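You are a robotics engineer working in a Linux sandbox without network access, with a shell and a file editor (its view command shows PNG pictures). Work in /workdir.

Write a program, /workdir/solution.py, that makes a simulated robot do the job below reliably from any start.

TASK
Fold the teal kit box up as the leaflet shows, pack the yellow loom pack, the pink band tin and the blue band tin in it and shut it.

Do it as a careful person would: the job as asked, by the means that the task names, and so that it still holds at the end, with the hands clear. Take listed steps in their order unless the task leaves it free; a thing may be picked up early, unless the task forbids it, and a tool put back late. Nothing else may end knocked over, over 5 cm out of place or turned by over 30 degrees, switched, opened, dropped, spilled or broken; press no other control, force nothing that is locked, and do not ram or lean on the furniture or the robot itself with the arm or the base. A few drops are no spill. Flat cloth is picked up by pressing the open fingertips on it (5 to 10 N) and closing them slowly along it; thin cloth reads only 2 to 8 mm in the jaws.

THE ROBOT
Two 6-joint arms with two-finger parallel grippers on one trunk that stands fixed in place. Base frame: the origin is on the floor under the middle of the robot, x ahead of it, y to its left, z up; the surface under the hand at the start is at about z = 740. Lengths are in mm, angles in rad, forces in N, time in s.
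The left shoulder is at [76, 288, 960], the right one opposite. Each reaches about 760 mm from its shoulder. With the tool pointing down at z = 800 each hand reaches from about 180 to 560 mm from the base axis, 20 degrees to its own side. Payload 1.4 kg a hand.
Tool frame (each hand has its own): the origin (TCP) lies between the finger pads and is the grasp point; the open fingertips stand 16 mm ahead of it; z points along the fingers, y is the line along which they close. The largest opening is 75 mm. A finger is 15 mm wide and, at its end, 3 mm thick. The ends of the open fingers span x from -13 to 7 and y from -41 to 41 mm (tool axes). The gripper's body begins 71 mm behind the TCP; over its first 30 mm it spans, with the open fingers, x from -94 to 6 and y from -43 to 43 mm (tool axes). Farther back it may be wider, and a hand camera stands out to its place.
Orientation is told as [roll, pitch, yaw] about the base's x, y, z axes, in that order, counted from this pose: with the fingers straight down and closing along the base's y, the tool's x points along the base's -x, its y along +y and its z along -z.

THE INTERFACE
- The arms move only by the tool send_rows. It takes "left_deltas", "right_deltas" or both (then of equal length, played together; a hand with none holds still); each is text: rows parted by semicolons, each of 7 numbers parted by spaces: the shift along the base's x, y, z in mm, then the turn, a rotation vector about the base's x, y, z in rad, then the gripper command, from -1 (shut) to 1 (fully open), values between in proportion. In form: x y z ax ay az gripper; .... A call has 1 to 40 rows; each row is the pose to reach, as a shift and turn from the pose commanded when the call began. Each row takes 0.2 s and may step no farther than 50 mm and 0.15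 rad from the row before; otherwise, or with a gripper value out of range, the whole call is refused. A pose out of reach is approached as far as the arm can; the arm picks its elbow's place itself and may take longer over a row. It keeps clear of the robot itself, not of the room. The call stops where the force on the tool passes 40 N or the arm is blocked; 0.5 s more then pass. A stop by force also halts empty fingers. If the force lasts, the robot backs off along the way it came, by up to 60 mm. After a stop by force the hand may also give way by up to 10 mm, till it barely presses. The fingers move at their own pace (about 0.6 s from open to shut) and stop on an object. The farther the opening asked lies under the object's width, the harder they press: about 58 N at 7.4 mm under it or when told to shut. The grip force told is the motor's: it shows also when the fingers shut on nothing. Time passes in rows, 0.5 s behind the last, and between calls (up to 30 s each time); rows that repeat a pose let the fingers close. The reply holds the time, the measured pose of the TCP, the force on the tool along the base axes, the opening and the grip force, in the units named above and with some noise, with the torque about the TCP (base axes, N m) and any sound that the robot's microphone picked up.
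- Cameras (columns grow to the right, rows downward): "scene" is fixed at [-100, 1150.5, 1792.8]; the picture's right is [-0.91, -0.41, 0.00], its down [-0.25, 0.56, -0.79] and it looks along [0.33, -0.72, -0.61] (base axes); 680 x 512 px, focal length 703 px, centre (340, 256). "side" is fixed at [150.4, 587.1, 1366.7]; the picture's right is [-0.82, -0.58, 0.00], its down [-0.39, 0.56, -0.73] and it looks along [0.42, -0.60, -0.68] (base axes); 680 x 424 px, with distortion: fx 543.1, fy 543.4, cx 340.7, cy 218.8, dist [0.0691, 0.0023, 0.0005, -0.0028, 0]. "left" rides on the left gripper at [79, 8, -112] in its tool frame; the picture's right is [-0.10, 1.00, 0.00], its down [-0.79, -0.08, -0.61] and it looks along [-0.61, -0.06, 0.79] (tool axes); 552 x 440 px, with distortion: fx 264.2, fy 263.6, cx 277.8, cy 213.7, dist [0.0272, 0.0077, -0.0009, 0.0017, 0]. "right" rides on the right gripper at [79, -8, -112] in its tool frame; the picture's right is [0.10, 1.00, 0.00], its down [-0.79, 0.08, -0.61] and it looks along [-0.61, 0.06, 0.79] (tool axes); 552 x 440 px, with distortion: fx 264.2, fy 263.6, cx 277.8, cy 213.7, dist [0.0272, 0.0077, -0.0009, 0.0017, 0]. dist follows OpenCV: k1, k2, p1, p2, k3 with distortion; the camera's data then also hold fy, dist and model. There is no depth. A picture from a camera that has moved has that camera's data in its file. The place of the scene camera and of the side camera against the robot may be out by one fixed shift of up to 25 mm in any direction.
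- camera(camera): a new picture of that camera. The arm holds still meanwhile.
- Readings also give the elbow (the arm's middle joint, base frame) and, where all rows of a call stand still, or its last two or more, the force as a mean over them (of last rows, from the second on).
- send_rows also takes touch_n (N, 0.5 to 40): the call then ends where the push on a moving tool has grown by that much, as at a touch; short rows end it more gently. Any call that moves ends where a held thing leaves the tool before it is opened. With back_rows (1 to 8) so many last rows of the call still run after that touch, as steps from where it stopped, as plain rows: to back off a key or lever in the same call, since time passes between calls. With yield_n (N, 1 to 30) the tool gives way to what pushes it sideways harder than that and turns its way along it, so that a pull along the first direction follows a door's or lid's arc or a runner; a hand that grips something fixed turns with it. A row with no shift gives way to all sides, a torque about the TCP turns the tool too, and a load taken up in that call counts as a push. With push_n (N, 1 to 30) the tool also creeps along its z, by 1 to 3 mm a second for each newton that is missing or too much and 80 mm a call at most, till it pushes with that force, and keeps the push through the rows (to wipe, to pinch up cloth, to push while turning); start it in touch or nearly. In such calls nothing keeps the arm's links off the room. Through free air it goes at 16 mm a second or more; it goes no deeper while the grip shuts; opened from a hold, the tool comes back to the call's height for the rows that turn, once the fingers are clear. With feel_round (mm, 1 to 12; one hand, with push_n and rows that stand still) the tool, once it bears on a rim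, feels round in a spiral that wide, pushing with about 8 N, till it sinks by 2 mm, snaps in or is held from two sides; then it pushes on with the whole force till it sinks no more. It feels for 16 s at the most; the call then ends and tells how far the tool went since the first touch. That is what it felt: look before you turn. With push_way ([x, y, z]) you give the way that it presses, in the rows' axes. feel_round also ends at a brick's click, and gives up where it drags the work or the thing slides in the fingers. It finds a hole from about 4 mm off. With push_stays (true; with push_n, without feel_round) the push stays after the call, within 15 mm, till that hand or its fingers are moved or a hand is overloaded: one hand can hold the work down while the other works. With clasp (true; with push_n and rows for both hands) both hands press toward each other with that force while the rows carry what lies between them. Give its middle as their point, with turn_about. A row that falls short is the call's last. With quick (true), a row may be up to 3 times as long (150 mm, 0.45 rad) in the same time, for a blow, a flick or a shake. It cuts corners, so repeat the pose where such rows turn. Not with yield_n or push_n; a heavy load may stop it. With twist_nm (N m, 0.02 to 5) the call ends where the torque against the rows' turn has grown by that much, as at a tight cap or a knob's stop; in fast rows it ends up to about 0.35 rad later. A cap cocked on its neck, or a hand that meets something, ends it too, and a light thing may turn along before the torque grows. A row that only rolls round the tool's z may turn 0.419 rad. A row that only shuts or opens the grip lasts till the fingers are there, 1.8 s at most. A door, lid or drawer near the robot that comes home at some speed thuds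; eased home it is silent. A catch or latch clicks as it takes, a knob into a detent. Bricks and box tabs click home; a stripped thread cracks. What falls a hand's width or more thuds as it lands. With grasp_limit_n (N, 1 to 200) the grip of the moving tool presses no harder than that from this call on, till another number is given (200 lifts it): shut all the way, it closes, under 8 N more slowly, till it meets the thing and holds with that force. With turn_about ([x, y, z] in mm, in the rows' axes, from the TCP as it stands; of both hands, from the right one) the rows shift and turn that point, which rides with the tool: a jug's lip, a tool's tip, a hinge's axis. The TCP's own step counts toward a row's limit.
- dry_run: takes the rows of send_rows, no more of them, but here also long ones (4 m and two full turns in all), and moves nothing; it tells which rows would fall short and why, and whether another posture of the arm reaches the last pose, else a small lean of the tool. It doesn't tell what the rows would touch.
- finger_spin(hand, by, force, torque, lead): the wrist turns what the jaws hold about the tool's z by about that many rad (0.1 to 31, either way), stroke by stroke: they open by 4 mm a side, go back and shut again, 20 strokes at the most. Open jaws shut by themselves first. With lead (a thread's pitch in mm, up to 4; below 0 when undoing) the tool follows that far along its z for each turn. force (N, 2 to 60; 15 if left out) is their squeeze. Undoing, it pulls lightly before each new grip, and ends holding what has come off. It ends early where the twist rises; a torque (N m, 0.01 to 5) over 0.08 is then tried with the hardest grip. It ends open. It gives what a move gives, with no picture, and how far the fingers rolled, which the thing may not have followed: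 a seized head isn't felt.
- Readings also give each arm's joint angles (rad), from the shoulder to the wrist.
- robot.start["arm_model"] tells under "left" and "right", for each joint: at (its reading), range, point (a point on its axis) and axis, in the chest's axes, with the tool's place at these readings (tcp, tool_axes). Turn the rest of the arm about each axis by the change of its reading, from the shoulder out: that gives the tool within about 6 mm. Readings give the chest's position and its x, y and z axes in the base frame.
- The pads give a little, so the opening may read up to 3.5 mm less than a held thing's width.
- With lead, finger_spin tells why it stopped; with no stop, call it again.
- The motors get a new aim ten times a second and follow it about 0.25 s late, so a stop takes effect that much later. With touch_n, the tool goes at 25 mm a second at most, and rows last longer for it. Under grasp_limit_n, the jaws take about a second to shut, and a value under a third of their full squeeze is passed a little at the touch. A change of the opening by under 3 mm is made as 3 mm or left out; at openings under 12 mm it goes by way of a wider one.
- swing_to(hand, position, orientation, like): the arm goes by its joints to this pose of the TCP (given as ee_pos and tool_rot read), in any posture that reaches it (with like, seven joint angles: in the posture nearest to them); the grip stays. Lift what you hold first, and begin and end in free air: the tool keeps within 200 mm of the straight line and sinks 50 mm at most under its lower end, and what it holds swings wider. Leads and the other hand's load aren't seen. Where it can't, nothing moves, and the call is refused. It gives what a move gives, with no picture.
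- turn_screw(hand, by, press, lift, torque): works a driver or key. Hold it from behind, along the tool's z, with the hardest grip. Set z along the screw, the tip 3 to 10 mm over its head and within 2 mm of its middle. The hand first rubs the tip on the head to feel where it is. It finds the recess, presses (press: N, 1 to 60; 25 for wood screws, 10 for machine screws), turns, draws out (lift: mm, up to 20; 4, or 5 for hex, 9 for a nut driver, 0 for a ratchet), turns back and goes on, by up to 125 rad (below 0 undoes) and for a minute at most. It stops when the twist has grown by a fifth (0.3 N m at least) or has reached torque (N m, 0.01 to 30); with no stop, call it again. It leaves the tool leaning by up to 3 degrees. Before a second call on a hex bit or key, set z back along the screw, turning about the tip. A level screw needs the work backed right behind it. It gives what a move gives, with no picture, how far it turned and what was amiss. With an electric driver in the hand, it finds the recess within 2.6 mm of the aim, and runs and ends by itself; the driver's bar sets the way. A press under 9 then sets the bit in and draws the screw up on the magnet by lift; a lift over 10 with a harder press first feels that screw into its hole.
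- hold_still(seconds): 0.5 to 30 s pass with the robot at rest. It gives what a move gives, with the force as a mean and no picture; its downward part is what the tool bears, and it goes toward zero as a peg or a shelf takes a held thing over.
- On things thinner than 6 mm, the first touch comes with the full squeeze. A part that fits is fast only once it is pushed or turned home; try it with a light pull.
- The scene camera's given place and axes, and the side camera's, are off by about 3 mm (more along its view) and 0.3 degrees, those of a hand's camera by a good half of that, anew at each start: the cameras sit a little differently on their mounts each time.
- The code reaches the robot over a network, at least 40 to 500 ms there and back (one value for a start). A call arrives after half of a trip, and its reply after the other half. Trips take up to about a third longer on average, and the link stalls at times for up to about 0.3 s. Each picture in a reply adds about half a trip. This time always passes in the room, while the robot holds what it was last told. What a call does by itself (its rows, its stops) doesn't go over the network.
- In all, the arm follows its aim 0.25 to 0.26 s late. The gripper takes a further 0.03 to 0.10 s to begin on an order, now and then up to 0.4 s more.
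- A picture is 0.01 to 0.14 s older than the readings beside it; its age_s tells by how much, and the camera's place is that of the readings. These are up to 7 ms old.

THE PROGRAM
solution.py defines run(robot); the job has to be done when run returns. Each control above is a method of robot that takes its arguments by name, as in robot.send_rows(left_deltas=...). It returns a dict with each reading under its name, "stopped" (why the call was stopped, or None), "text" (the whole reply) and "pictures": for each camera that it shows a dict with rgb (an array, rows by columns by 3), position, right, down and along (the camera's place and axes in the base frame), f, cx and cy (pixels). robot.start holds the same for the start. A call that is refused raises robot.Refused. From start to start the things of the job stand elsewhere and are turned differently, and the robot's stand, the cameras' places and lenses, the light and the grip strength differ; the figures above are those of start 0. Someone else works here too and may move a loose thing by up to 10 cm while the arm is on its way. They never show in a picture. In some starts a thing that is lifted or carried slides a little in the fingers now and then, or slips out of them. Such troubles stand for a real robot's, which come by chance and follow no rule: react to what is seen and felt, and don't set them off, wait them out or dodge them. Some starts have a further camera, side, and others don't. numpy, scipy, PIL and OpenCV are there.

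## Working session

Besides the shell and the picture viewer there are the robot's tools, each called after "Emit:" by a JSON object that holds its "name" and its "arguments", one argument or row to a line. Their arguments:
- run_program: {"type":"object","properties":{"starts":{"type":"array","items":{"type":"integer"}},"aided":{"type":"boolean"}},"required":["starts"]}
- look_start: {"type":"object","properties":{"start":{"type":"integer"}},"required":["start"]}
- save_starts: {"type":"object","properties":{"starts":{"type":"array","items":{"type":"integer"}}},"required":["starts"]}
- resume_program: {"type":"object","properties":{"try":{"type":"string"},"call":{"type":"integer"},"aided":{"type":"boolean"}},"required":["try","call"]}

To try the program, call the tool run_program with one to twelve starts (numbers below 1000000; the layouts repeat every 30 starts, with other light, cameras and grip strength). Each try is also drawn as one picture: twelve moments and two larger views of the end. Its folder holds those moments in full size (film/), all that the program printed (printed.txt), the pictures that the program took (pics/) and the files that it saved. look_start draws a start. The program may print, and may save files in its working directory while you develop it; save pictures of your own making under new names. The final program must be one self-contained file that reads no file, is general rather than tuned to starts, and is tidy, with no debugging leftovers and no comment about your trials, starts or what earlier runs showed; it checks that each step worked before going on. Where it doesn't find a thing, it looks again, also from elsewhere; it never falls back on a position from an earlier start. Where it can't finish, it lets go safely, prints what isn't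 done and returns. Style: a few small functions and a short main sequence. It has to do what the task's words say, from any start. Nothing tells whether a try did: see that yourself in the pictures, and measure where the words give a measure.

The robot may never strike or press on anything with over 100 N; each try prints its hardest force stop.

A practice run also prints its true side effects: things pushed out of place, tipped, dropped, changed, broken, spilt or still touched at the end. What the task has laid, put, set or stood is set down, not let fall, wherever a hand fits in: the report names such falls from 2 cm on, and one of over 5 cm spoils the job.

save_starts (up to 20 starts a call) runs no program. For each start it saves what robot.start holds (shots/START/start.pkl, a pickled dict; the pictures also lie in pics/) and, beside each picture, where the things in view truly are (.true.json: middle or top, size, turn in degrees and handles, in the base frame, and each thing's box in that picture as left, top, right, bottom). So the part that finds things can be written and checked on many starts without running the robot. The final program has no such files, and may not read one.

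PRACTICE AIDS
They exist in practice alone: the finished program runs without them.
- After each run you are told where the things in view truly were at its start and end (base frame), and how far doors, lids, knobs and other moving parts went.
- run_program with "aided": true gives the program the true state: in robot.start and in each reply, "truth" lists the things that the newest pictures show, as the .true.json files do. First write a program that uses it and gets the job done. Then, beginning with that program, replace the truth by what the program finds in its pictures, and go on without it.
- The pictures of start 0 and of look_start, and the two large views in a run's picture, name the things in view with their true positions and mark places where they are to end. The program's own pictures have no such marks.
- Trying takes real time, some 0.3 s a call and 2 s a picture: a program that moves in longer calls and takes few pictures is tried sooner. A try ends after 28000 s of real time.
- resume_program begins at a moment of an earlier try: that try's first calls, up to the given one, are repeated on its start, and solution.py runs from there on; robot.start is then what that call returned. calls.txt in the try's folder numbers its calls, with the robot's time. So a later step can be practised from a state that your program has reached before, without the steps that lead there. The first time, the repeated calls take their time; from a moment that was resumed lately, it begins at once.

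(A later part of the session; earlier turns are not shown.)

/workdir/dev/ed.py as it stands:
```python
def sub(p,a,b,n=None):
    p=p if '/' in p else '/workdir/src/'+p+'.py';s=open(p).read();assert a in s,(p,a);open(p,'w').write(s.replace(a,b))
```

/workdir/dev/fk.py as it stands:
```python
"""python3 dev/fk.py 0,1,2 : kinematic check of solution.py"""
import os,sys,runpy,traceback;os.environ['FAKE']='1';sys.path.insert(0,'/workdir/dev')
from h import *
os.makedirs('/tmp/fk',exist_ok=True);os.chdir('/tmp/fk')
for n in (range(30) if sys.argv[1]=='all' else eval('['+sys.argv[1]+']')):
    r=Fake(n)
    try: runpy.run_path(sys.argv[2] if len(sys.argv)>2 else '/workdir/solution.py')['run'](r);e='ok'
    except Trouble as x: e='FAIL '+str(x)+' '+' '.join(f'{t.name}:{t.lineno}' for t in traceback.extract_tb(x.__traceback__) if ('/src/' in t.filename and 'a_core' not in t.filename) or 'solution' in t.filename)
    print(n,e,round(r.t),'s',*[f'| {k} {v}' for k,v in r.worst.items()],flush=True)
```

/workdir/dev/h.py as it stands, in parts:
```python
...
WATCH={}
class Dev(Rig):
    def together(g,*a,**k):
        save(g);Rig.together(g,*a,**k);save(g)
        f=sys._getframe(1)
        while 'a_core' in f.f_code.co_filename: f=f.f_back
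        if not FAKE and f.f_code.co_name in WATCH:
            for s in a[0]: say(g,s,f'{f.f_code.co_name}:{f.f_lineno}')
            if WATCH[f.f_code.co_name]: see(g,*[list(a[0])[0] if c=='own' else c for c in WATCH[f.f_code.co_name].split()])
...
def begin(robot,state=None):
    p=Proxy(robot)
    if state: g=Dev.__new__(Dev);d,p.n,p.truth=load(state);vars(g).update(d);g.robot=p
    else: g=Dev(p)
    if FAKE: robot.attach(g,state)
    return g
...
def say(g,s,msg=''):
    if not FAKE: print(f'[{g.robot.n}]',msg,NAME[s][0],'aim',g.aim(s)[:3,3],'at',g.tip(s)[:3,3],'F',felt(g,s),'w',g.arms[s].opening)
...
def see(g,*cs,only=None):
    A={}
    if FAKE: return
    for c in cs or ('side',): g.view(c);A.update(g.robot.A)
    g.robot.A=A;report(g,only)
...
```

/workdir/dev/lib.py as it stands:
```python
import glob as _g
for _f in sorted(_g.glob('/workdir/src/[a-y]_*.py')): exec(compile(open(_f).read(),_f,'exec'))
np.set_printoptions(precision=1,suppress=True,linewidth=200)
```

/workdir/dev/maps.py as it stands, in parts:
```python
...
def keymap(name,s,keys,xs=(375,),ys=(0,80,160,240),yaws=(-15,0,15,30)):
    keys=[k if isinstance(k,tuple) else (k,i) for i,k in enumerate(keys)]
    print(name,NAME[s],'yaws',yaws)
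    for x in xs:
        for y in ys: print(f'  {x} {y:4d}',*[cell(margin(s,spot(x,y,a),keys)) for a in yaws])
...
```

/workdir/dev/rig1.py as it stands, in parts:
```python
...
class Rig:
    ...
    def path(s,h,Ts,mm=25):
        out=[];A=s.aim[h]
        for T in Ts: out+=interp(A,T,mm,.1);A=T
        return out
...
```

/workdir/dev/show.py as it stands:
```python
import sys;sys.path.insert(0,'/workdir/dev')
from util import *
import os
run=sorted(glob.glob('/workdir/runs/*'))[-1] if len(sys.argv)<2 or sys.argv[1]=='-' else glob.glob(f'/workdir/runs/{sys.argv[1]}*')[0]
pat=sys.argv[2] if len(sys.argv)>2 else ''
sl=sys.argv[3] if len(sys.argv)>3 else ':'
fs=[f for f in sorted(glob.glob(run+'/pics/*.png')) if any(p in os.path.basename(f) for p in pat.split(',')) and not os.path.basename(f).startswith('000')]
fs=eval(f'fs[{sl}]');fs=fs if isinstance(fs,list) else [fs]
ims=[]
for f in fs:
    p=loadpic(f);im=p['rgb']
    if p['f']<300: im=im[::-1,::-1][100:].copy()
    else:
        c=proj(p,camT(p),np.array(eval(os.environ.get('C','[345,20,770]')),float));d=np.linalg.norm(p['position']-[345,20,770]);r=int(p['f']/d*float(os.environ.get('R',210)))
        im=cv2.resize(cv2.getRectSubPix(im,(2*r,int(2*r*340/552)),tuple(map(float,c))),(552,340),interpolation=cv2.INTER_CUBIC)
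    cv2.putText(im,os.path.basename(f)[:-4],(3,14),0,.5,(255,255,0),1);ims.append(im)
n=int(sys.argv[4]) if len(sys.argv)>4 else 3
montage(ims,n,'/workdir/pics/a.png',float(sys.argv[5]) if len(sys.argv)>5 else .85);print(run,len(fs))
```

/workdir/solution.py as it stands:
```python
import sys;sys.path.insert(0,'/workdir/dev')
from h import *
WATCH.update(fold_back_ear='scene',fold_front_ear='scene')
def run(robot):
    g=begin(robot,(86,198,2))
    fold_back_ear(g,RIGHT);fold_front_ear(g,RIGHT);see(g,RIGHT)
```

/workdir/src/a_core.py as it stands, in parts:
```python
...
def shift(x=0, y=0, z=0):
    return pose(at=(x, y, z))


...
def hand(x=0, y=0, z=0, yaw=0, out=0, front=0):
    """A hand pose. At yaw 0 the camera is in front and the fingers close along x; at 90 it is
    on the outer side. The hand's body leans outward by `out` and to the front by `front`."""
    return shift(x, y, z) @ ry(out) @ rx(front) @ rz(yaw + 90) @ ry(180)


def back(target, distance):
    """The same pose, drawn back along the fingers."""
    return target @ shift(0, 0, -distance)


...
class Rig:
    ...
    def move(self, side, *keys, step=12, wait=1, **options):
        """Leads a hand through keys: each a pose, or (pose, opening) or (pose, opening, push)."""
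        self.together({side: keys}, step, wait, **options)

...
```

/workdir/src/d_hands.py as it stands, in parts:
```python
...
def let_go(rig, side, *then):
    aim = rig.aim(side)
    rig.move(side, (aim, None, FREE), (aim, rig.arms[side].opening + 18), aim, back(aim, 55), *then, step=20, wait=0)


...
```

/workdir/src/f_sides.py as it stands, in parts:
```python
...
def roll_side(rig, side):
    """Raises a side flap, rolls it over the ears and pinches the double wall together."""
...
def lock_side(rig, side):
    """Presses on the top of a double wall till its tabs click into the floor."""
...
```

```bash
cd /workdir; C=[400,70,790] R=200 python3 dev/show.py - scene,right 0:7 3 .75; HIT=2 python3 dev/fk.py 2
```

```text
/workdir/runs/087_start2 7
2 ok 23 s | fold_back_ear:10r  r/tf/palm:4 r/rlw/f-1:-6 | fold_back_ear:11r  r/rbe/f1:-5 r/rbe/f-1:-4 r/row/f-1:2 r/row/f1:3 r/rfe/f-1:3 r/rfe/palm:3 | fold_back_ear:12r  r/fw/f-1:4 r/rfe/f-1:4 | fold_front_ear:22r  r/rfe/f-1:-4 r/rfe/f1:-4 r/fw/f1:-2 | fold_front_ear:23r  r/fw/f1:3
```

View /workdir/pics/a.png

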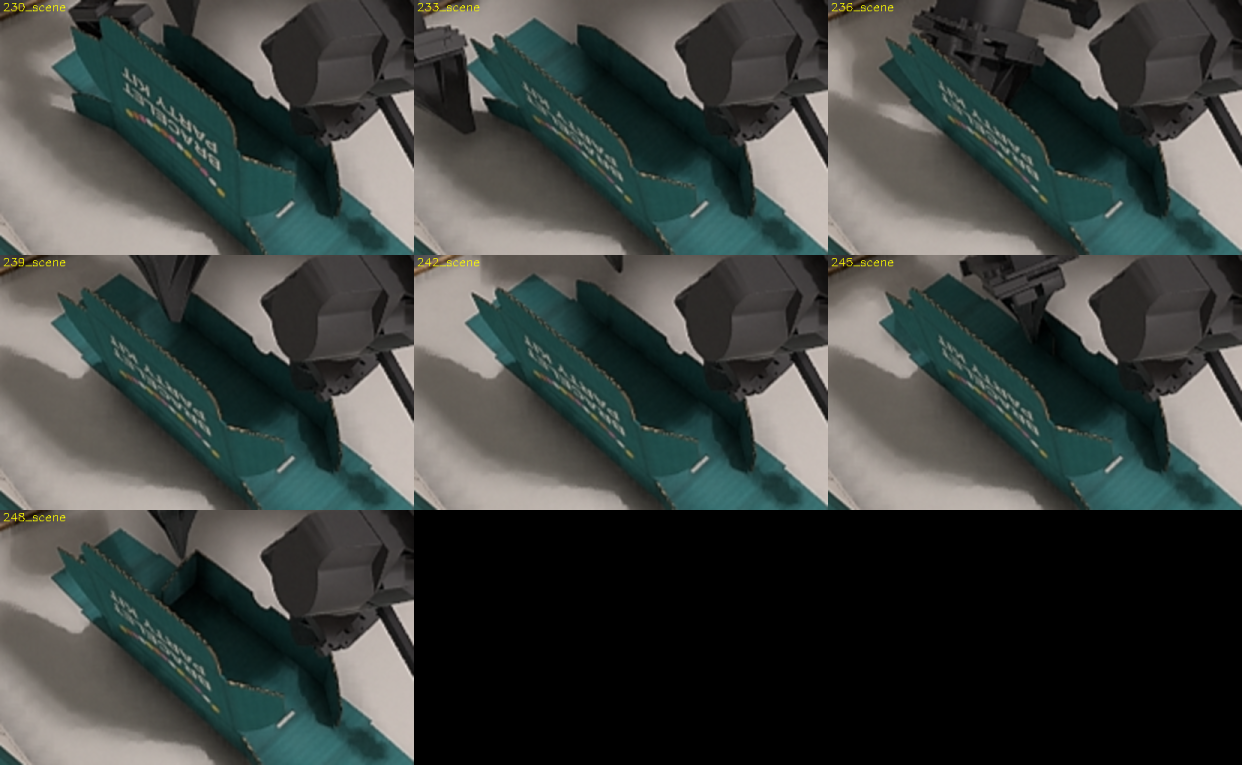

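```bash
cd /workdir; python3 - <<'E'
import sys;sys.path.insert(0,'dev')
from ed import sub
sub('f_sides',"    rig.move(side, (sweep[0], 0, FREE), sweep[1], step=25, wait=0)\n    rig.move(side, *sweep[2:-1], (sweep[-1], None, (0, 1, 0))","    rig.move(side, (hand(185, 0, 70, 45, 35, 15), 0, FREE), *sweep[:2], step=25, wait=0)\n    rig.move(side, *sweep[2:-1], (sweep[-1], None, (0, 1, 0))")
E
cat > solution.py <<'E'
import sys;sys.path.insert(0,'/workdir/dev')
from h import *
WATCH.update(roll_side='own',lock_side='scene')
def run(robot):
    g=begin(robot,(87,217,2))
    roll_side(g,RIGHT);see(g,'scene',RIGHT);lock_side(g,RIGHT);see(g,'scene',RIGHT)
E
HIT=1 python3 dev/fk.py 2
```

```text
2 ok 32 s
```

Emit:
{"name": "resume_program", "arguments": {
  "try": "087_start2",
  "call": 19,
  "aided": true
}}

```text
start 2: the program crashed; ended at 53 s after 24 calls; force stops 0; side effects: none; picture: runs/088_start2/film.png
truly, at the start (base frame, mm): teal kit box middle [277.0, 108.0, 741.0], turned -106.0 degrees; yellow loom pack middle [504.0, -254.0, 758.0], turned -99.0 degrees; teal kit box inside top [281.0, 107.0, 742.0], turned -106.0 degrees; pink band tin middle [356.0, -231.0, 757.0], turned -99.0 degrees; blue band tin middle [430.0, -243.0, 757.0], turned -99.0 degrees; teal kit box back wall middle [350.0, 87.0, 741.0], turned to -0.0 degrees (shut 90.0, open 0.0); party goods board middle [430.0, -243.0, 744.0], turned -99.0 degrees; teal kit box right back ear middle [319.0, -13.0, 741.0], turned to 0.0 degrees (shut 90.0, open 0.0); teal kit box lid middle [422.0, 66.0, 741.0], turned to -0.0 degrees (shut 90.0, open 0.0); teal kit box right outer wall middle [246.0, 2.0, 741.0], turned to -0.0 degrees (shut 90.0, open 0.0);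 teal kit box left back ear middle [378.0, 189.0, 741.0], turned to 0.0 degrees (shut 90.0, open 0.0); teal kit box right lid wing middle [397.0, -26.0, 741.0], turned to 0.0 degrees (shut 90.0, open 0.0); teal kit box front wall middle [204.0, 130.0, 741.0], turned to 0.0 degrees (shut 90.0, open 0.0); teal kit box left outer wall middle [308.0, 215.0, 741.0], turned to -0.0 degrees (shut 90.0, open 0.0); teal kit box right wall top middle [239.0, -24.0, 741.0], turned to -0.0 degrees (shut 90.0, open 0.0); teal kit box left lid wing middle [450.0, 158.0, 741.0], turned to 0.0 degrees (shut 90.0, open 0.0)
truly, at the end (base frame, mm): teal kit box middle [277.0, 108.0, 741.0], turned -106.0 degrees; yellow loom pack middle [504.0, -254.0, 758.0], turned -99.0 degrees; teal kit box inside top [281.0, 107.0, 742.0], turned -106.0 degrees; pink band tin middle [356.0, -231.0, 757.0], turned -99.0 degrees; blue band tin middle [430.0, -243.0, 757.0], turned -99.0 degrees; teal kit box left back ear middle [378.0, 189.0, 741.0], turned to 0.0 degrees (shut 90.0, open 0.0); teal kit box left inner wall middle [323.0, 267.0, 741.0], turned to -0.0 degrees (shut 90.0, open 0.0); teal kit box left wall top middle [316.0, 241.0, 741.0], turned to -0.0 degrees (shut 90.0, open 0.0); teal kit box left lid wing middle [450.0, 158.0, 741.0], turned to 0.0 degrees (shut 90.0, open 0.0); teal kit box left outer wall middle [308.0, 215.0, 741.0], turned to -0.0 degrees (shut 90.0, open 0.0); party goods board middle [430.0, -243.0, 744.0], turned -99.0 degrees; teal kit box right inner wall middle [231.0, -50.0, 741.0], turned to -0.0 degrees (shut 90.0, open 0.0); teal kit box back wall middle [350.0, 87.0, 741.0], turned to -0.0 degrees (shut 90.0, open 0.0); teal kit box right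 back ear middle [319.0, -13.0, 741.0], turned to 0.0 degrees (shut 90.0, open 0.0); teal kit box right wall top middle [239.0, -24.0, 741.0], turned to -0.0 degrees (shut 90.0, open 0.0); teal kit box left front ear middle [235.0, 230.0, 741.0], turned to -0.0 degrees (shut 90.0, open 0.0)
truly, parts that move: teal kit box back wall turns from 90 (shut) to 0 (open) degrees: -0 at the start, -0 to -0 on the way, -0 at the end; teal kit box right back ear turns from 90 (shut) to 0 (open) degrees: 0 at the start, 0 to 0 on the way, 0 at the end; teal kit box lid turns from 90 (shut) to 0 (open) degrees: -0 at the start, -0 to -0 on the way, -0 at the end; teal kit box right outer wall turns from 90 (shut) to 0 (open) degrees: -0 at the start, -0 to -0 on the way, -0 at the end; teal kit box left back ear turns from 90 (shut) to 0 (open) degrees: 0 at the start, 0 to 0 on the way, 0 at the end; teal kit box right lid wing turns from 90 (shut) to 0 (open) degrees: 0 at the start, 0 to 0 on the way, 0 at the end; teal kit box front wall turns from 90 (shut) to 0 (open) degrees: 0 at the start, 0 to 0 on the way, 0 at the end; teal kit box left outer wall turns from 90 (shut) to 0 (open) degrees: -0 at the start, -0 to -0 on the way, -0 at the end
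[219] roll_side:41 r aim [205.  -4.   8.] at [376.6 -96.6 105.9] F [-121.9   53.2 -197. ] w 0.0
[220] box [ -32. -110.    0.] -21 tilt 0 
[222] roll_side:42 l aim [ 53.  -51.   41.9] at [114.6  67.3 148.7] F [-36.8  28.6 -56.9] w 0.0
[223] box [ -32. -110.    0.] -21 tilt 0 
[225] roll_side:43 r aim [178.  -4.   7.] at [348.5 -96.3 101.3] F [-131.9   51.5 -203.5] w 0.0
[226] box [ -32. -110.    0.] -21 tilt 0 
[228] roll_side:44 l aim [ 50. -51.  33.] at [148.9  30.9 110.8] F [-22.5  21.  -70.7] w 0.0
[229] box [ -32. -110.    0.] -21 tilt 0 
[231] roll_side:45 r aim [95.2 -4.  81.4] at [261.8 -99.4 179.6] F [-110.4   35.6 -184.4] w 0.0
[232] box [ -32. -110.    0.] -21 tilt 0 
[234] roll_side:47 r aim [75.9 -4.  22.3] at [ 257.1 -104.3  107.1] F [ -13.    15.1 -105.5] w 23.6
[235] box [ -32. -110.    0.] -21 tilt 0 
[237] roll_side:49 r aim [86.5 -4.  22. ] at [259.5 -96.7 117.8] F [ -26.2   20.3 -130.3] w 0.0
[238] box [ -32. -110.    0.] -21 tilt 0 
[240] roll_side:50 r aim [84. -4. 22.] at [ 265.8 -105.   107. ] F [ -1.5  15.1 -73.1] w 0.0
[241] box [ -32. -110.    0.] -21 tilt 0 
Traceback (most recent call last):
  File "solution.py", line 6, in run
    roll_side(g,RIGHT);see(g,'scene',RIGHT);lock_side(g,RIGHT);see(g,'scene',RIGHT)
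    ~~~~~~~~~^^^^^^^^^
  File "/workdir/src/f_sides.py", line 52, in roll_side
    raise Trouble("a side wall did not roll over")
lib.Trouble: a side wall did not roll over
```

Emit:
{"name": "resume_program", "arguments": {
  "try": "087_start2",
  "call": 217,
  "aided": true
}}

```text
start 2: the program ran to its end; ended at 332 s after 38 calls; force stops 0; side effects: kit box front is still touched; picture: runs/089_start2/film.png
truly, at the start (base frame, mm): teal kit box middle [277.0, 108.0, 741.0], turned -106.0 degrees; yellow loom pack middle [504.0, -254.0, 758.0], turned -99.0 degrees; teal kit box inside top [281.0, 107.0, 742.0], turned -106.0 degrees; pink band tin middle [356.0, -231.0, 757.0], turned -99.0 degrees; blue band tin middle [430.0, -243.0, 757.0], turned -99.0 degrees; teal kit box back wall middle [350.0, 87.0, 741.0], turned to -0.0 degrees (shut 90.0, open 0.0); party goods board middle [430.0, -243.0, 744.0], turned -99.0 degrees; teal kit box right back ear middle [319.0, -13.0, 741.0], turned to 0.0 degrees (shut 90.0, open 0.0); teal kit box lid middle [422.0, 66.0, 741.0], turned to -0.0 degrees (shut 90.0, open 0.0); teal kit box right outer wall middle [246.0, 2.0, 741.0], turned to -0.0 degrees (shut 90.0, open 0.0); teal kit box left back ear middle [378.0, 189.0, 741.0], turned to 0.0 degrees (shut 90.0, open 0.0); teal kit box right lid wing middle [397.0, -26.0, 741.0], turned to 0.0 degrees (shut 90.0, open 0.0); teal kit box front wall middle [204.0, 130.0, 741.0], turned to 0.0 degrees (shut 90.0, open 0.0); teal kit box left outer wall middle [308.0, 215.0, 741.0], turned to -0.0 degrees (shut 90.0, open 0.0); teal kit box right wall top middle [239.0, -24.0, 741.0], turned to -0.0 degrees (shut 90.0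, open 0.0); teal kit box left lid wing middle [450.0, 158.0, 741.0], turned to 0.0 degrees (shut 90.0, open 0.0)
truly, at the end (base frame, mm): teal kit box middle [394.0, 90.0, 741.0], turned -85.0 degrees; yellow loom pack middle [504.0, -254.0, 758.0], turned -99.0 degrees; teal kit box inside top [398.0, 91.0, 742.0], turned -85.0 degrees; pink band tin middle [356.0, -231.0, 757.0], turned -99.0 degrees; blue band tin middle [430.0, -243.0, 757.0], turned -99.0 degrees; teal kit box left front ear middle [347.0, 188.0, 765.0], turned to 37.7 degrees (shut 90.0, open 0.0); teal kit box front wall middle [342.0, 86.0, 766.0], turned to 89.3 degrees (shut 90.0, open 0.0); teal kit box right inner wall middle [402.0, -11.0, 794.0], turned to 64.2 degrees (shut 90.0, open 0.0); teal kit box right lid wing middle [465.0, 0.0, 842.0], turned to -0.9 degrees (shut 90.0, open 0.0); teal kit box left outer wall middle [384.0, 201.0, 741.0], turned to 0.9 degrees (shut 90.0, open 0.0); teal kit box right wall top middle [404.0, -31.0, 778.0], turned to 38.6 degrees (shut 90.0, open 0.0); teal kit box left wall top middle [382.0, 228.0, 742.0], turned to 0.9 degrees (shut 90.0, open 0.0); teal kit box right front ear middle [371.0, 5.0, 765.0], turned to 89.4 degrees (shut 90.0, open 0.0); teal kit box right outer wall middle [402.0, -13.0, 758.0], turned to 44.0 degrees (shut 90.0, open 0.0); teal kit box right back ear middle [433.0, 7.0, 767.0], turned to 80.8 degrees (shut 90.0, open 0.0); teal kit box back wall middle [447.0, 95.0, 766.0], turned to 82.9 degrees (shut 90.0, open 0.0)
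truly, parts that move: teal kit box back wall turns from 90 (shut) to 0 (open) degrees: -0 at the start, -0 to 82.9 on the way, 82.9 at the end; teal kit box right back ear turns from 90 (shut) to 0 (open) degrees: 0 at the start, -15.3 to 157.9 on the way, 80.8 at the end; teal kit box lid turns from 90 (shut) to 0 (open) degrees: -0 at the start, -0 to 0.5 on the way, 0.3 at the end; teal kit box right outer wall turns from 90 (shut) to 0 (open) degrees: -0 at the start, -0 to 89.9 on the way, 44 at the end; teal kit box left back ear turns from 90 (shut) to 0 (open) degrees: 0 at the start, -15.1 to 0 on the way, -14.1 at the end; teal kit box right lid wing turns from 90 (shut) to 0 (open) degrees: 0 at the start, -0.9 to 0 on the way, -0.9 at the end; teal kit box front wall turns from 90 (shut) to 0 (open) degrees: 0 at the start, 0 to 89.9 on the way, 89.3 at the end; teal kit box left outer wall turns from 90 (shut) to 0 (open) degrees: -0 at the start, -0 to 2.7 on the way, 0.9 at the end
[219] roll_side:41 r aim [205.  -4.   8.] at [204.8  -4.    7.5] F [ 0.1 -0.1 -0.7] w 0.0
[220] box [-3.  6.  0.] -1 tilt 0 bw=80 fw=88 lbe=-15 lfe=38 llw=35
[222] roll_side:42 l aim [ 53.  -51.   41.9] at [ 52.4 -47.5  43.2] F [ 0.1 -0.5  0.2] w 1.5
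[223] box [-4.  5. 10.] -1 tilt 5 bw=80 fw=87 lbe=-15 lfe=38 low=3
[225] roll_side:43 r aim [178.  -4.   7.] at [177.8  -4.    6.9] F [ 0.5 -0.5  0.3] w 0.0
[226] box [-4.  5. 10.] -1 tilt 5 bw=80 fw=87 lbe=-15 lfe=38 low=3 rbe=85 rfe=94
[228] roll_side:44 l aim [ 50. -51.  33.] at [ 52.  -51.   32.8] F [ -0.8   0.2 -15.7] w 1.5
[229] box [-6.  5.  0.] 0 tilt 0 bw=80 fw=89 lbe=-14 lfe=38 rbe=85 rfe=94 riw=3 row=6 rwt=3
[231] roll_side:45 r aim [95.2 -4.  81.4] at [91.6 -4.7 81.6] F [ 0.6 -0.8  1.3] w 0.0
[232] box [-6.  5.  0.] 0 tilt 0 bw=80 fw=89 lfe=38 rbe=87 rfe=94 riw=5 row=79 rwt=10
[234] roll_side:47 r aim [75.9 -4.  22.3] at [72.7 -4.4 22.7] F [ 0.7 -0.2 -1.2] w 24.1
[235] box [-6.  5.  0.] 0 tilt 0 bw=80 fw=89 lfe=38 rbe=89 rfe=93 riw=81 row=89 rwt=72
[237] roll_side:49 r aim [86.5 -4.  22. ] at [78.7 -3.7 25. ] F [-1.   0.1 -0.5] w 10.3
[238] box [-5.  5.  1.] 0 tilt 1 bw=81 fw=90 lfe=38 rbe=89 rfe=90 riw=115 row=90 rwt=59
[240] roll_side:50 r aim [84. -4. 22.] at [81.6 -5.  22.5] F [ 0.1  0.3 -2.5] w 5.7
[241] box [-4.  5.  0.] 0 tilt 0 bw=81 fw=89 lfe=38 rbe=90 rfe=90 riw=112 row=90 rwt=69
[245] box [-4.  5.  0.] 0 tilt 0 bw=82 fw=89 lfe=38 rbe=85 rfe=89 riw=66 row=52 rwt=39
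[247] lock_side:62 r aim [83.  0. 60.] at [81.9  0.2 61.5] F [-0.2  0.2 -0.4] w 20.8
[248] box [-4.  5.  0.] 0 tilt 0 bw=82 fw=89 lfe=38 rbe=85 rfe=89 riw=68 row=50 rwt=40
[250] lock_side:63 r aim [83.  0. 54.] at [86.8 -4.2 50.6] F [ -0.3   0.1 -15.8] w 20.7
[251] box [-4.  5.  0.] 0 tilt 0 bw=83 fw=89 lfe=38 rbe=79 rfe=89 riw=74 row=44 rwt=44
[255] box [-3.  5.  0.] 0 tilt 0 bw=83 fw=89 lfe=38 rbe=81 rfe=89 riw=64 row=44 rwt=39
```

```bash
cd /workdir; cat > solution.py <<'E'
import sys;sys.path.insert(0,'/workdir/dev')
from h import *
def run(robot):
    g=begin(robot,(89,241,2));s=RIGHT
    def outer(x, z, out, width, up=0):
        return hand(x, -4, z, 0, out, 31) @ shift(0, width / 2), width, (0, 0, up)
    g.heard=''
    for f in (6,12,18):
        g.move(s,outer(84,20,0,0,-f),wait=2,grasp_limit_n=8);say(g,s,g.robot.last['right_finger_force']);see(g,s,only='row rwt riw fw bw');print('click' in g.heard)
    g.move(s,outer(84,20,0,0,-2),grasp_limit_n=200)
    let_go(g,s);see(g,s)
E
python3 dev/fk.py 2 2>&1 | tail -1
```

```text
KeyError: 'right_finger_force'
```

Emit:
{"name": "resume_program", "arguments": {
  "try": "089_start2",
  "call": 241,
  "aided": true
}}

```text
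start 2: the program ran to its end; ended at 329 s after 14 calls; force stops 0; side effects: kit box front is still touched; kit box right inner is still touched; picture: runs/090_start2/film.png
truly, at the start (base frame, mm): teal kit box middle [277.0, 108.0, 741.0], turned -106.0 degrees; yellow loom pack middle [504.0, -254.0, 758.0], turned -99.0 degrees; teal kit box inside top [281.0, 107.0, 742.0], turned -106.0 degrees; pink band tin middle [356.0, -231.0, 757.0], turned -99.0 degrees; blue band tin middle [430.0, -243.0, 757.0], turned -99.0 degrees; teal kit box back wall middle [350.0, 87.0, 741.0], turned to -0.0 degrees (shut 90.0, open 0.0); party goods board middle [430.0, -243.0, 744.0], turned -99.0 degrees; teal kit box right back ear middle [319.0, -13.0, 741.0], turned to 0.0 degrees (shut 90.0, open 0.0); teal kit box lid middle [422.0, 66.0, 741.0], turned to -0.0 degrees (shut 90.0, open 0.0); teal kit box right outer wall middle [246.0, 2.0, 741.0], turned to -0.0 degrees (shut 90.0, open 0.0); teal kit box left back ear middle [378.0, 189.0, 741.0], turned to 0.0 degrees (shut 90.0, open 0.0); teal kit box right lid wing middle [397.0, -26.0, 741.0], turned to 0.0 degrees (shut 90.0, open 0.0); teal kit box front wall middle [204.0, 130.0, 741.0], turned to 0.0 degrees (shut 90.0, open 0.0); teal kit box left outer wall middle [308.0, 215.0, 741.0], turned to -0.0 degrees (shut 90.0, open 0.0); teal kit box right wall top middle [239.0, -24.0, 741.0], turned to -0.0 degrees (shut 90.0, open 0.0); teal kit box left lid wing middle [450.0, 158.0, 741.0], turned to 0.0 degrees (shut 90.0, open 0.0)
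truly, at the end (base frame, mm): teal kit box middle [394.0, 90.0, 741.0], turned -85.0 degrees; yellow loom pack middle [504.0, -254.0, 758.0], turned -99.0 degrees; teal kit box inside top [398.0, 91.0, 742.0], turned -85.0 degrees; pink band tin middle [356.0, -231.0, 757.0], turned -99.0 degrees; blue band tin middle [430.0, -243.0, 757.0], turned -99.0 degrees; teal kit box left front ear middle [347.0, 188.0, 765.0], turned to 37.7 degrees (shut 90.0, open 0.0); teal kit box right inner wall middle [401.0, -1.0, 794.0], turned to 66.4 degrees (shut 90.0, open 0.0); teal kit box right front ear middle [371.0, 5.0, 765.0], turned to 89.4 degrees (shut 90.0, open 0.0); teal kit box front wall middle [342.0, 86.0, 766.0], turned to 89.3 degrees (shut 90.0, open 0.0); teal kit box right wall top middle [403.0, -24.0, 784.0], turned to 40.2 degrees (shut 90.0, open 0.0); teal kit box right outer wall middle [402.0, -10.0, 761.0], turned to 54.1 degrees (shut 90.0, open 0.0); teal kit box left outer wall middle [384.0, 201.0, 741.0], turned to 0.9 degrees (shut 90.0, open 0.0); teal kit box right back ear middle [433.0, 8.0, 767.0], turned to 85.0 degrees (shut 90.0, open 0.0); teal kit box left wall top middle [382.0, 228.0, 742.0], turned to 0.9 degrees (shut 90.0, open 0.0); teal kit box right lid wing middle [466.0, 1.0, 842.0], turned to -0.9 degrees (shut 90.0, open 0.0); teal kit box back wall middle [448.0, 95.0, 766.0], turned to 82.4 degrees (shut 90.0, open 0.0)
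truly, parts that move: teal kit box back wall turns from 90 (shut) to 0 (open) degrees: -0 at the start, -0 to 82.4 on the way, 82.4 at the end; teal kit box right back ear turns from 90 (shut) to 0 (open) degrees: 0 at the start, 0 to 89.8 on the way, 85 at the end; teal kit box lid turns from 90 (shut) to 0 (open) degrees: -0 at the start, -0 to -0 on the way, -0 at the end; teal kit box right outer wall turns from 90 (shut) to 0 (open) degrees: -0 at the start, -0 to 89.9 on the way, 54.1 at the end; teal kit box left back ear turns from 90 (shut) to 0 (open) degrees: 0 at the start, -15.1 to 0 on the way, -14.1 at the end; teal kit box right lid wing turns from 90 (shut) to 0 (open) degrees: 0 at the start, -0.9 to 0 on the way, -0.9 at the end; teal kit box front wall turns from 90 (shut) to 0 (open) degrees: 0 at the start, 0 to 89.9 on the way, 89.3 at the end; teal kit box left outer wall turns from 90 (shut) to 0 (open) degrees: -0 at the start, -0 to 2.7 on the way, 0.9 at the end
[243] 11.4 r aim [84. -4. 20.] at [81.5 -5.6 21.2] F [-0.1  0.8 -7. ] w 6.1
[244] box [-4.  5.  0.] 0 tilt 0 bw=82 fw=89 riw=112 row=90 rwt=68
False
[246] 10.7 r aim [84. -4. 20.] at [81.9 -7.8 19.3] F [  0.1   0.8 -12.5] w 6.1
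[247] box [-4.  5.  0.] 0 tilt 0 bw=82 fw=89 riw=111 row=90 rwt=69
False
[249] 9.6 r aim [84. -4. 20.] at [ 81.8 -10.1  14.6] F [  0.7  -0.2 -16.4] w 6.3
[250] box [-4.  5.  0.] 0 tilt 0 bw=82 fw=89 riw=108 row=90 rwt=72
False
[255] box [-3.  5.  0.] 0 tilt 0 bw=82 fw=89 lfe=38 rbe=85 rfe=89 riw=66 row=54 rwt=40
```

```bash
cd /workdir; cat > /tmp/m.py <<'E'
import sys;sys.path.insert(0,'/workdir/dev')
from maps import *
for s in (RIGHT,LEFT):
  for out,fr in ((0,31),(-8,31),(-15,31),(-15,40)):
    keymap(f'out{out} front{fr}',s,[hand(84,-4,22,0,out,fr)],xs=(392,),ys=(80,160,240),yaws=(-10,0,10,20))
E
python3 /tmp/m.py
```

```text
out0 front31 right yaws (-10, 0, 10, 20)
  392   80   61(5:0  )       66(5:0  )       69(3:0  )       70(3:0  )    
  392  160   52(4:0  )       60(4:0  )       66(4:0  )       69(2:0  )    
  392  240   30(4:0  )       41(4:0  )       48(4:0  )       52(3:0  )    
out-8 front31 right yaws (-10, 0, 10, 20)
  392   80   55(4:0  )       60(5:0  )       64(5:0  )       69(5:0  )    
  392  160   38(4:0  )       48(4:0  )       56(4:0  )       62(4:0  )    
  392  240  -99(x:0  )      -99(x:0  )       27(3:0  )       36(3:0  )    
out-15 front31 right yaws (-10, 0, 10, 20)
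  392   80   44(4:0  )       54(4:0  )       58(5:0  )       62(5:0  )    
  392  160   23(4:0  )       35(4:0  )       46(4:0  )       55(4:0  )    
  392  240  -99(x:0  )      -99(x:0  )      -99(x:0  )      -99(x:0  )    
out-15 front40 right yaws (-10, 0, 10, 20)
  392   80   46(5:0  )       48(5:0  )       53(5:0  )       59(5:0  )    
  392  160   32(4:0  )       47(5:0  )       50(5:0  )       55(5:0  )    
  392  240  -99(x:0  )      -99(x:0  )       35(3:0  )       49(3:0  )    
out0 front31 left yaws (-10, 0, 10, 20)
  392   80   42(3:0  )       40(3:0  )       39(3:0  )       40(3:0  )    
  392  160   36(3:0  )       33(3:0  )       31(3:0  )       30(3:0  )    
  392  240   36(3:0  )       31(3:0  )       28(3:0  )       26(3:0  )    
out-8 front31 left yaws (-10, 0, 10, 20)
  392   80   44(3:0  )       44(3:0  )       45(3:0  )       48(3:0  )    
  392  160   36(3:0  )       35(3:0  )       35(3:0  )       36(3:0  )    
  392  240   34(3:0  )       31(3:0  )       29(3:0  )       29(3:0  )    
out-15 front31 left yaws (-10, 0, 10, 20)
  392   80   47(3:0  )       48(3:0  )       51(3:0  )       54(5:0  )    
  392  160   37(3:0  )       37(3:0  )       38(3:0  )       41(3:0  )    
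  392  240   32(3:0  )       31(3:0  )       31(3:0  )       32(3:0  )    
out-15 front40 left yaws (-10, 0, 10, 20)
  392   80   37(3:0  )       39(3:0  )       43(3:0  )       47(5:0  )    
  392  160   27(3:0  )       27(3:0  )       30(3:0  )       33(3:0  )    
  392  240   23(3:0  )       22(3:0  )       22(3:0  )       23(3:0  )    
```

```bash
cd /workdir; cat > solution.py <<'E'
import sys;sys.path.insert(0,'/workdir/dev')
from h import *
def run(robot):
    g=begin(robot,(89,241,2));s=RIGHT
    g.heard='';grip=g.aim(-s)
    for tilt,lean in ((5,-2),(9,-4),(13,-6),(17,-8)):
        g.together({s:[(hand(85+22*sin(tilt),-4,22,0,lean,31),0,(0,0,-4))],-s:[(shift(-86)@ry(-tilt)@shift(86)@grip,None,FREE)]},step=8,wait=2)
        say(g,s);say(g,-s);see(g,s,only='row rwt riw fw bw');print('click' in g.heard)
        if 'click' in g.heard: break
    g.together({s:[(hand(85,-4,22,0,0,31),0,FREE)],-s:[(grip,None,FREE)]},step=8)
    g.move(-s,(grip,None,(0,0,-15)))
    let_go(g,s);see(g,s,'scene')
E
python3 dev/fk.py 2 2>&1 | tail -1
```

```text
2 ok 8 s
```

Emit:
{"name": "resume_program", "arguments": {
  "try": "089_start2",
  "call": 241,
  "aided": true
}}

```text
start 2: the program crashed; ended at 325 s after 11 calls; force stops 0; side effects: kit box front is still touched; kit box right side is still touched; kit box right inner is still touched; picture: runs/091_start2/film.png
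truly, at the start (base frame, mm): teal kit box middle [277.0, 108.0, 741.0], turned -106.0 degrees; yellow loom pack middle [504.0, -254.0, 758.0], turned -99.0 degrees; teal kit box inside top [281.0, 107.0, 742.0], turned -106.0 degrees; pink band tin middle [356.0, -231.0, 757.0], turned -99.0 degrees; blue band tin middle [430.0, -243.0, 757.0], turned -99.0 degrees; teal kit box back wall middle [350.0, 87.0, 741.0], turned to -0.0 degrees (shut 90.0, open 0.0); party goods board middle [430.0, -243.0, 744.0], turned -99.0 degrees; teal kit box right back ear middle [319.0, -13.0, 741.0], turned to 0.0 degrees (shut 90.0, open 0.0); teal kit box lid middle [422.0, 66.0, 741.0], turned to -0.0 degrees (shut 90.0, open 0.0); teal kit box right outer wall middle [246.0, 2.0, 741.0], turned to -0.0 degrees (shut 90.0, open 0.0); teal kit box left back ear middle [378.0, 189.0, 741.0], turned to 0.0 degrees (shut 90.0, open 0.0); teal kit box right lid wing middle [397.0, -26.0, 741.0], turned to 0.0 degrees (shut 90.0, open 0.0); teal kit box front wall middle [204.0, 130.0, 741.0], turned to 0.0 degrees (shut 90.0, open 0.0); teal kit box left outer wall middle [308.0, 215.0, 741.0], turned to -0.0 degrees (shut 90.0, open 0.0); teal kit box right wall top middle [239.0, -24.0, 741.0], turned to -0.0 degrees (shut 90.0, open 0.0); teal kit box left lid wing middle [450.0, 158.0, 741.0], turned to 0.0 degrees (shut 90.0, open 0.0)
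truly, at the end (base frame, mm): teal kit box middle [389.0, 103.0, 752.0], turned -83.0 degrees; yellow loom pack middle [504.0, -254.0, 758.0], turned -99.0 degrees; teal kit box inside top [393.0, 103.0, 752.0], turned -83.0 degrees; pink band tin middle [356.0, -231.0, 757.0], turned -99.0 degrees; blue band tin middle [430.0, -243.0, 757.0], turned -99.0 degrees; teal kit box right front ear middle [370.0, 15.0, 769.0], turned to 89.9 degrees (shut 90.0, open 0.0); teal kit box right inner wall middle [399.0, 20.0, 772.0], turned to 110.3 degrees (shut 90.0, open 0.0); teal kit box right outer wall middle [400.0, 16.0, 770.0], turned to 90.5 degrees (shut 90.0, open 0.0); teal kit box right wall top middle [401.0, 17.0, 796.0], turned to 69.9 degrees (shut 90.0, open 0.0); teal kit box right back ear middle [432.0, 22.0, 770.0], turned to 90.0 degrees (shut 90.0, open 0.0); teal kit box left front ear middle [341.0, 196.0, 784.0], turned to 37.7 degrees (shut 90.0, open 0.0); teal kit box front wall middle [339.0, 95.0, 778.0], turned to 89.3 degrees (shut 90.0, open 0.0); teal kit box left outer wall middle [377.0, 213.0, 761.0], turned to 0.9 degrees (shut 90.0, open 0.0); teal kit box right lid wing middle [468.0, 8.0, 843.0], turned to -0.9 degrees (shut 90.0, open 0.0); teal kit box left wall top middle [373.0, 240.0, 763.0], turned to 0.9 degrees (shut 90.0, open 0.0); teal kit box back wall middle [444.0, 107.0, 775.0], turned to 82.4 degrees (shut 90.0, open 0.0)
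truly, parts that move: teal kit box back wall turns from 90 (shut) to 0 (open) degrees: -0 at the start, -0 to 82.4 on the way, 82.4 at the end; teal kit box right back ear turns from 90 (shut) to 0 (open) degrees: 0 at the start, 0 to 90 on the way, 90 at the end; teal kit box lid turns from 90 (shut) to 0 (open) degrees: -0 at the start, -0 to -0 on the way, -0 at the end; teal kit box right outer wall turns from 90 (shut) to 0 (open) degrees: -0 at the start, -0 to 90.5 on the way, 90.5 at the end; teal kit box left back ear turns from 90 (shut) to 0 (open) degrees: 0 at the start, 0 to 0 on the way, 0 at the end; teal kit box right lid wing turns from 90 (shut) to 0 (open) degrees: 0 at the start, -0.9 to 0 on the way, -0.9 at the end; teal kit box front wall turns from 90 (shut) to 0 (open) degrees: 0 at the start, 0 to 89.5 on the way, 89.3 at the end; teal kit box left outer wall turns from 90 (shut) to 0 (open) degrees: -0 at the start, -0 to 0.9 on the way, 0.9 at the end
[243]  r aim [86.9 -4.  22. ] at [81.6 -6.8 22.3] F [ 1.   0.9 -3.9] w 6.0
[243]  l aim [ 46.6 -51.   44.7] at [ 46.1 -49.9  42.1] F [ 1.5 -0.5  1.8] w 1.5
[244] box [-5.  3.  4.] 0 tilt 3 bw=82 fw=90 riw=110 row=90 rwt=70
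False
[246]  r aim [88.4 -4.  22. ] at [77.9 -7.5 23. ] F [ 2.3  1.2 -3.4] w 6.8
[246]  l aim [ 43.2 -51.   53.9] at [ 48.8 -51.3  47.2] F [ 0.8 -1.   3.8] w 1.5
[247] box [-9.  2.  8.] 1 tilt 5 bw=82 fw=90 riw=108 row=90 rwt=72
False
   ! 249 left hand out of reach, approached as far as the arm can: row 4 (row 4: the arm would meet the other arm; short by 3.0 mm and 0.017 rad)
[249]  r aim [89.9 -4.  22. ] at [74.6 -8.6 24.9] F [ 3.2  2.2 -4. ] w 7.2
[249]  l aim [ 39.1 -51.   62.7] at [ 52.1 -52.4  52.1] F [ 0.9 -1.5  4.7] w 1.5
[250] box [-13.   1.  11.] 1 tilt 6 bw=82 fw=89 riw=106 row=90 rwt=74
False
   ! 252 stopped in row 1 (left hand): the arm was blocked (arm near the other arm); the commanded pose is now the measured one
Traceback (most recent call last):
  File "solution.py", line 7, in run
    g.together({s:[(hand(85+22*sin(tilt),-4,22,0,lean,31),0,(0,0,-4))],-s:[(shift(-86)@ry(-tilt)@shift(86)@grip,None,FREE)]},step=8,wait=2)
    ~~~~~~~~~~^^^^^^^^^^^^^^^^^^^^^^^^^^^^^^^^^^^^^^^^^^^^^^^^^^^^^^^^^^^^^^^^^^^^^^^^^^^^^^^^^^^^^^^^^^^^^^^^^^^^^^^^^^^^^^^^^^^^^^^^^^^^^
  File "/workdir/dev/h.py", line 36, in together
    save(g);Rig.together(g,*a,**k);save(g)
            ~~~~~~~~~~~~^^^^^^^^^^
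  File "/workdir/src/a_core.py", line 249, in together
    self.send(arms, rows[first:first + 40], options)
    ~~~~~~~~~^^^^^^^^^^^^^^^^^^^^^^^^^^^^^^^^^^^^^^^
  File "/workdir/src/a_core.py", line 291, in send
    raise Trouble(f"the move was stopped: {reply['stopped']}")
lib.Trouble: the move was stopped: stopped in row 1 (left hand): the arm was blocked (arm near the other arm); the commanded pose is now the measured one
```

```bash
cd /workdir; grep -il click runs/*/printed.txt; grep -l "press(" runs/*/solution.py; for r in $(grep -il click runs/0[0-6]*/printed.txt | head -4); do echo == $r; tail -n +2 $(dirname $r)/solution.py | cut -c1-220| tail -8; grep -i -B7 -A3 click $r | cut -c1-190; done
```

```text
runs/052_start19/printed.txt
runs/058_start19/printed.txt
runs/059_start19/solution.py
runs/060_start19/solution.py
== runs/052_start19/printed.txt
from steps import *
def run(robot):
    g=Rig(robot,(51,258));h='left';r='right';s=-1
    J=lambda x,z,r,w=0,f=0,fz=0,y=0:(sh(s*x,y,z)@ry(s*r)@P(0,0,0,0,35,0)@sh(0,s*w/2),w,[-s*f,0,fz])
    for k in [J(84,22,0,0,0,-8),J(84,22,-8,0,0,-4),J(84,22,-15,0,0,-4),J(84,22,-3,0,0,-4),J(86.5,22,0,9,0,-1),J(87,22,0,13,0,-1),J(89,22,0,18,0,-1)]:
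        keys(g,h,[k],6,3);g.say(h,g.r[h+'_finger_force']);g.see(h)
[259] 35.9 left aim [-84.   0.  22.] at [-82.9  -0.9  22.8] F [ 0.1  0.3 -9.8] w 5.7
[260] box [2.8 4.2 1. ] [ 0.  0. -1.] tilt 0 bw=91.5 fw=90.8 lfe=89.5 liw=106.9 low=90.0 lwt=73.4 rfe=-3.3
[261] 44.1 left aim [-84.   0.  22.] at [-81.4   0.1  23.6] F [-1.7 -0.1 -3.6] w 7.2
[262] box [3.8 4.2 1. ] [ 0.  0. -1.] tilt 0 bw=91.5 fw=90.9 lfe=89.9 liw=100.6 low=90.5 lwt=79.8 rfe=-3.3
   ! 263 ['heard: click']
[263] 58.4 left aim [-84.   0.  22.] at [-82.3  -0.1  23.8] F [-1.8 -0.2 -2.4] w 10.5
[264] box [4.8 4.3 1. ] [0. 0. 0.] tilt 0 bw=91.5 fw=91.0 lfe=89.9 liw=88.0 low=90.5 lwt=92.6 rfe=-3.3
[265] 37.0 left aim [-84.   0.  22.] at [-80.5   0.1  23.4] F [-0.8  0.4 -5. ] w 6.0
== runs/058_start19/printed.txt
    keys(g,r,[(p(53),None,[0,0,-3]),(p(53),None,[0,0,-8])],4);g.say(r);g.see(r)
    keys(g,r,[(p(53),None,[0,0,-18])],4);g.say(r);g.see(r)
    keys(g,r,[(p(53),None,O),p(80),Q(180,-10,170,90,30,0)],20,0)
    will(g,'llw');G=Q(-100,51,110,-90,-45,0)
    keys(g,h,[(G@sh(0,0,-70),45),G,(G,0)],20,2);g.say(h);g.see(h)
    R=Q(0,0,0,90,45,0)[:3,:3]
    crease(g,1,[77.2,51,105],[1,0,0],[0,-1,0],R,'rlw',4);will(g,rlw=90)
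    crease(g,1,[20,51,150.4],[0,0,1],[0,-1,0],R,'tf',5);g.see('scene')
[311]  right aim [83. -5. 58.] at [84.2 -8.3 53.8] F [-0.1 -0.1  1.2] w 24.3
   ! 312 ['heard: click']
[312]  right aim [83. -5. 53.] at [ 83.7 -11.1  47.4] F [-0.3  0.5 -6.7] w 24.3
[313] box [ 2.7 -1.7  1. ] [ 0.  0. -1.] tilt 0 bw=90.5 fw=90.0 lwt=91.3 l=-2.3 rbe=89.5 rfe=89.5 riw=91.0 row=89.6 rwt=88.1
[314]  right aim [83. -5. 53.] at [ 82.  -12.9  44.9] F [ -0.7   1.  -16.1] w 24.0
```

```bash
cd /workdir; cat runs/052_start19/printed.txt | tail -7| cut -c1-170; for r in 055 056 057; do echo == $r; tail -n +3 runs/$r*/solution.py | cut -c1-200; grep -h "rwt" runs/$r*/printed.txt | tail -7 | cut -c1-190; done; head -5 runs/058*/printed.txt | cut -c1-190
```

```text
[266] box [4.8 4.3 1. ] [ 0.  0. -1.] tilt 0 bw=91.5 fw=91.1 lfe=89.9 liw=105.1 low=90.5 lwt=75.3 rfe=-3.3
[267] 0.8 left aim [-82.  -0.  22.] at [-80.6  -3.7  20. ] F [-0.5  0.2 -0.5] w 8.4
[268] box [4.7 5.3 1. ] [ 0.  0. -1.] tilt 0 bw=91.4 fw=91.1 lfe=89.5 liw=104.3 low=89.6 lwt=74.3 rfe=-3.3
[269] 0.2 left aim [-80.5  -0.   22. ] at [-80.1  -5.4  19.6] F [-0.5  0.6 -1.2] w 13.5
[270] box [4.7 5.3 1. ] [ 0.  0. -1.] tilt 0 bw=91.4 fw=91.0 lfe=89.5 liw=104.9 low=89.6 lwt=73.6 rfe=-3.3
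[271] 0.1 left aim [-80.  -0.  22.] at [-79.7  -5.4  20.2] F [-0.1  1.  -2.2] w 18.3
[272] box [4.7 5.3 1. ] [ 0.  0. -1.] tilt 0 bw=91.4 fw=91.0 lfe=89.5 liw=104.8 low=89.6 lwt=73.6 rfe=-3.3
== 055
def run(robot):
    g=Rig(robot,(53,271));h='left';r='right';s=-1
    will(g,'low lwt liw fw',fw=91,bw=91,lbe=90,rbe=-36,lfe=90,rfe=-3,low=90,lwt=90,liw=90)
    g.rebase()
    keys(g,h,[(g.aim[h],None,O),(g.aim[h],24),g.aim[h]]);T=sh(-83.4,0,22)@P(0,0,0,0,24,0);keys(g,h,[T,(T,0),T,T]);slide(g,-1,sh(0,-30)@rz(-1))
    keys(g,r,[Q(200,60,80,-70,35,0)],25,0)
    ear(g,1,1);ear(g,1,-1)
    keys(g,r,[Q(190,15,90,-40,15,-5)],25,0)
    roll(g,1,h)
== 056
def run(robot):
    g=Rig(robot,(55,275));h='left';r='right';s=-1
    will(g,'low lwt liw fw',fw=91,bw=91,lbe=90,rbe=-36,lfe=90,rfe=-3,low=90,lwt=90,liw=90)
    keys(g,r,[Q(200,60,80,-70,35,0)],25,0)
    ear(g,1,1);ear(g,1,-1)
    keys(g,r,[Q(190,15,90,-40,15,-5)],25,0)
    roll(g,1,h)
[297] box [  0.3 -24.5   1. ] [ 0.  0. -1.] tilt 0 bw=91.5 fw=87.6 lfe=89.8 liw=89.0 low=90.4 lwt=91.6 rbe=4.7 riw=10.6 rwt=11.4
[301] box [ -0.7 -24.3   1. ] [ 0.  0. -1.] tilt 0 fw=87.7 lbe=89.8 lfe=89.8 liw=89.0 low=90.4 lwt=91.6 rbe=4.7 rlw=3.6 rwt=35.8
[303] box [ -2. -21.   1.] [0. 0. 2.] tilt 0 fw=87.7 lbe=89.8 lfe=89.8 liw=89.0 low=90.4 lwt=91.6 rbe=4.7 rwt=35.6
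[305] box [ -2. -21.   1.] [0. 0. 2.] tilt 0 fw=87.7 lbe=89.8 lfe=89.8 liw=89.0 low=90.4 lwt=91.6 rbe=4.7 rlw=4.1 rwt=35.6
[307] box [ -1.9 -20.    1. ] [0. 0. 2.] tilt 0 fw=87.7 lbe=89.5 lfe=89.5 liw=88.7 low=89.7 lwt=91.9 rbe=4.7 rwt=35.6
[309] box [ -1.9 -20.    1. ] [0. 0. 2.] tilt 0 fw=87.7 lbe=89.5 lfe=89.5 liw=88.7 low=89.7 lwt=91.9 rbe=4.7 rwt=35.6
== 057
def run(robot):
    g=Rig(robot,(55,275));h='left';r='right';s=-1
    will(g,'low lwt liw fw',fw=91,bw=91,lbe=90,rbe=-36,lfe=90,rfe=-3,low=90,lwt=90,liw=90)
    g.rebase();print(g.B[:3,3],g.aim[h][:3,3])
    keys(g,r,[Q(200,60,80,-70,35,0)],25,0)
    ear(g,1,1);ear(g,1,-1)
    keys(g,r,[Q(190,15,90,-40,15,-5)],25,0)
    roll(g,1,h)
[297] box [-2.3 -1.6  1. ] [0. 0. 0.] tilt 0 bw=90.6 fw=90.1 lfe=89.9 low=90.5 lwt=91.8 l=-2.3 rbe=92.5 rfe=90.6 riw=5.2 row=7.1 rwt=5.5
[299] box [-2.3 -1.6  1. ] [0. 0. 0.] tilt 0 fw=90.1 lbe=89.9 lfe=89.9 liw=88.8 low=90.5 lwt=91.8 rbe=92.5 rfe=90.6 riw=4.8 row=83.9 rwt=5.6
[301] box [-2.3 -1.6  1. ] [0. 0. 0.] tilt 0 fw=90.1 lfe=89.9 liw=88.8 low=90.5 lwt=91.8 rbe=90.6 rfe=90.5 riw=50.7 row=89.0 rwt=100.3
[303] box [ 1.8 -1.4  1. ] [0. 0. 0.] tilt 0 fw=90.0 lfe=89.4 liw=87.9 low=89.6 lwt=92.6 rbe=89.4 rfe=89.4 riw=108.5 row=89.5 rwt=65.9
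[305] box [ 3.7 -1.7  1. ] [0. 0. 0.] tilt 0 fw=90.0 lfe=89.4 liw=87.9 low=89.5 lwt=92.7 rbe=89.5 rfe=89.5 riw=104.3 row=90.0 rwt=76.1
[308] box [-18.9   7.7   7. ] [0. 0. 2.] tilt 3 bw=90.6 fw=90.0 lwt=91.3 l=-2.2 rbe=89.9 rfe=89.9 riw=100.7 row=90.5 rwt=79.8
[310] box [-9.2  4.9  1. ] [0. 0. 3.] tilt 0 bw=90.5 fw=90.0 low=89.5 lwt=91.3 l=-2.3 rbe=89.5 rfe=89.4 riw=99.1 row=89.5 rwt=80.0
[311]  right aim [83. -5. 58.] at [84.2 -8.3 53.8] F [-0.1 -0.1  1.2] w 24.3
   ! 312 ['heard: click']
[312]  right aim [83. -5. 53.] at [ 83.7 -11.1  47.4] F [-0.3  0.5 -6.7] w 24.3
[313] box [ 2.7 -1.7  1. ] [ 0.  0. -1.] tilt 0 bw=90.5 fw=90.0 lwt=91.3 l=-2.3 rbe=89.5 rfe=89.5 riw=91.0 row=89.6 rwt=88.1
[314]  right aim [83. -5. 53.] at [ 82.  -12.9  44.9] F [ -0.7   1.  -16.1] w 24.0
```

```bash
cd /workdir; cat > solution.py <<'E'
import sys;sys.path.insert(0,'/workdir/dev')
from h import *
def run(robot):
    g=begin(robot,(89,241,2));s=RIGHT
    g.heard='';grip=g.aim(-s)
    for lean in (-6,-11,-16,-20):
        g.move(s,(hand(84,-4,22,0,lean,31),0,(0,0,-5)),step=6,wait=2)
        say(g,s);see(g,s,only='row rwt riw fw bw');print('click' in g.heard)
        if 'click' in g.heard: break
    g.move(s,(g.aim(s),None,FREE),(shift(5)@g.aim(s),26),hand(84,-4,26,0,0,31),back(hand(84,-4,26,0,0,31),55),step=15)
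    see(g,s,'scene');lock_side(g,s);see(g,s)
E
python3 dev/fk.py 2 2>&1 | tail -1
```

```text
2 ok 14 s
```

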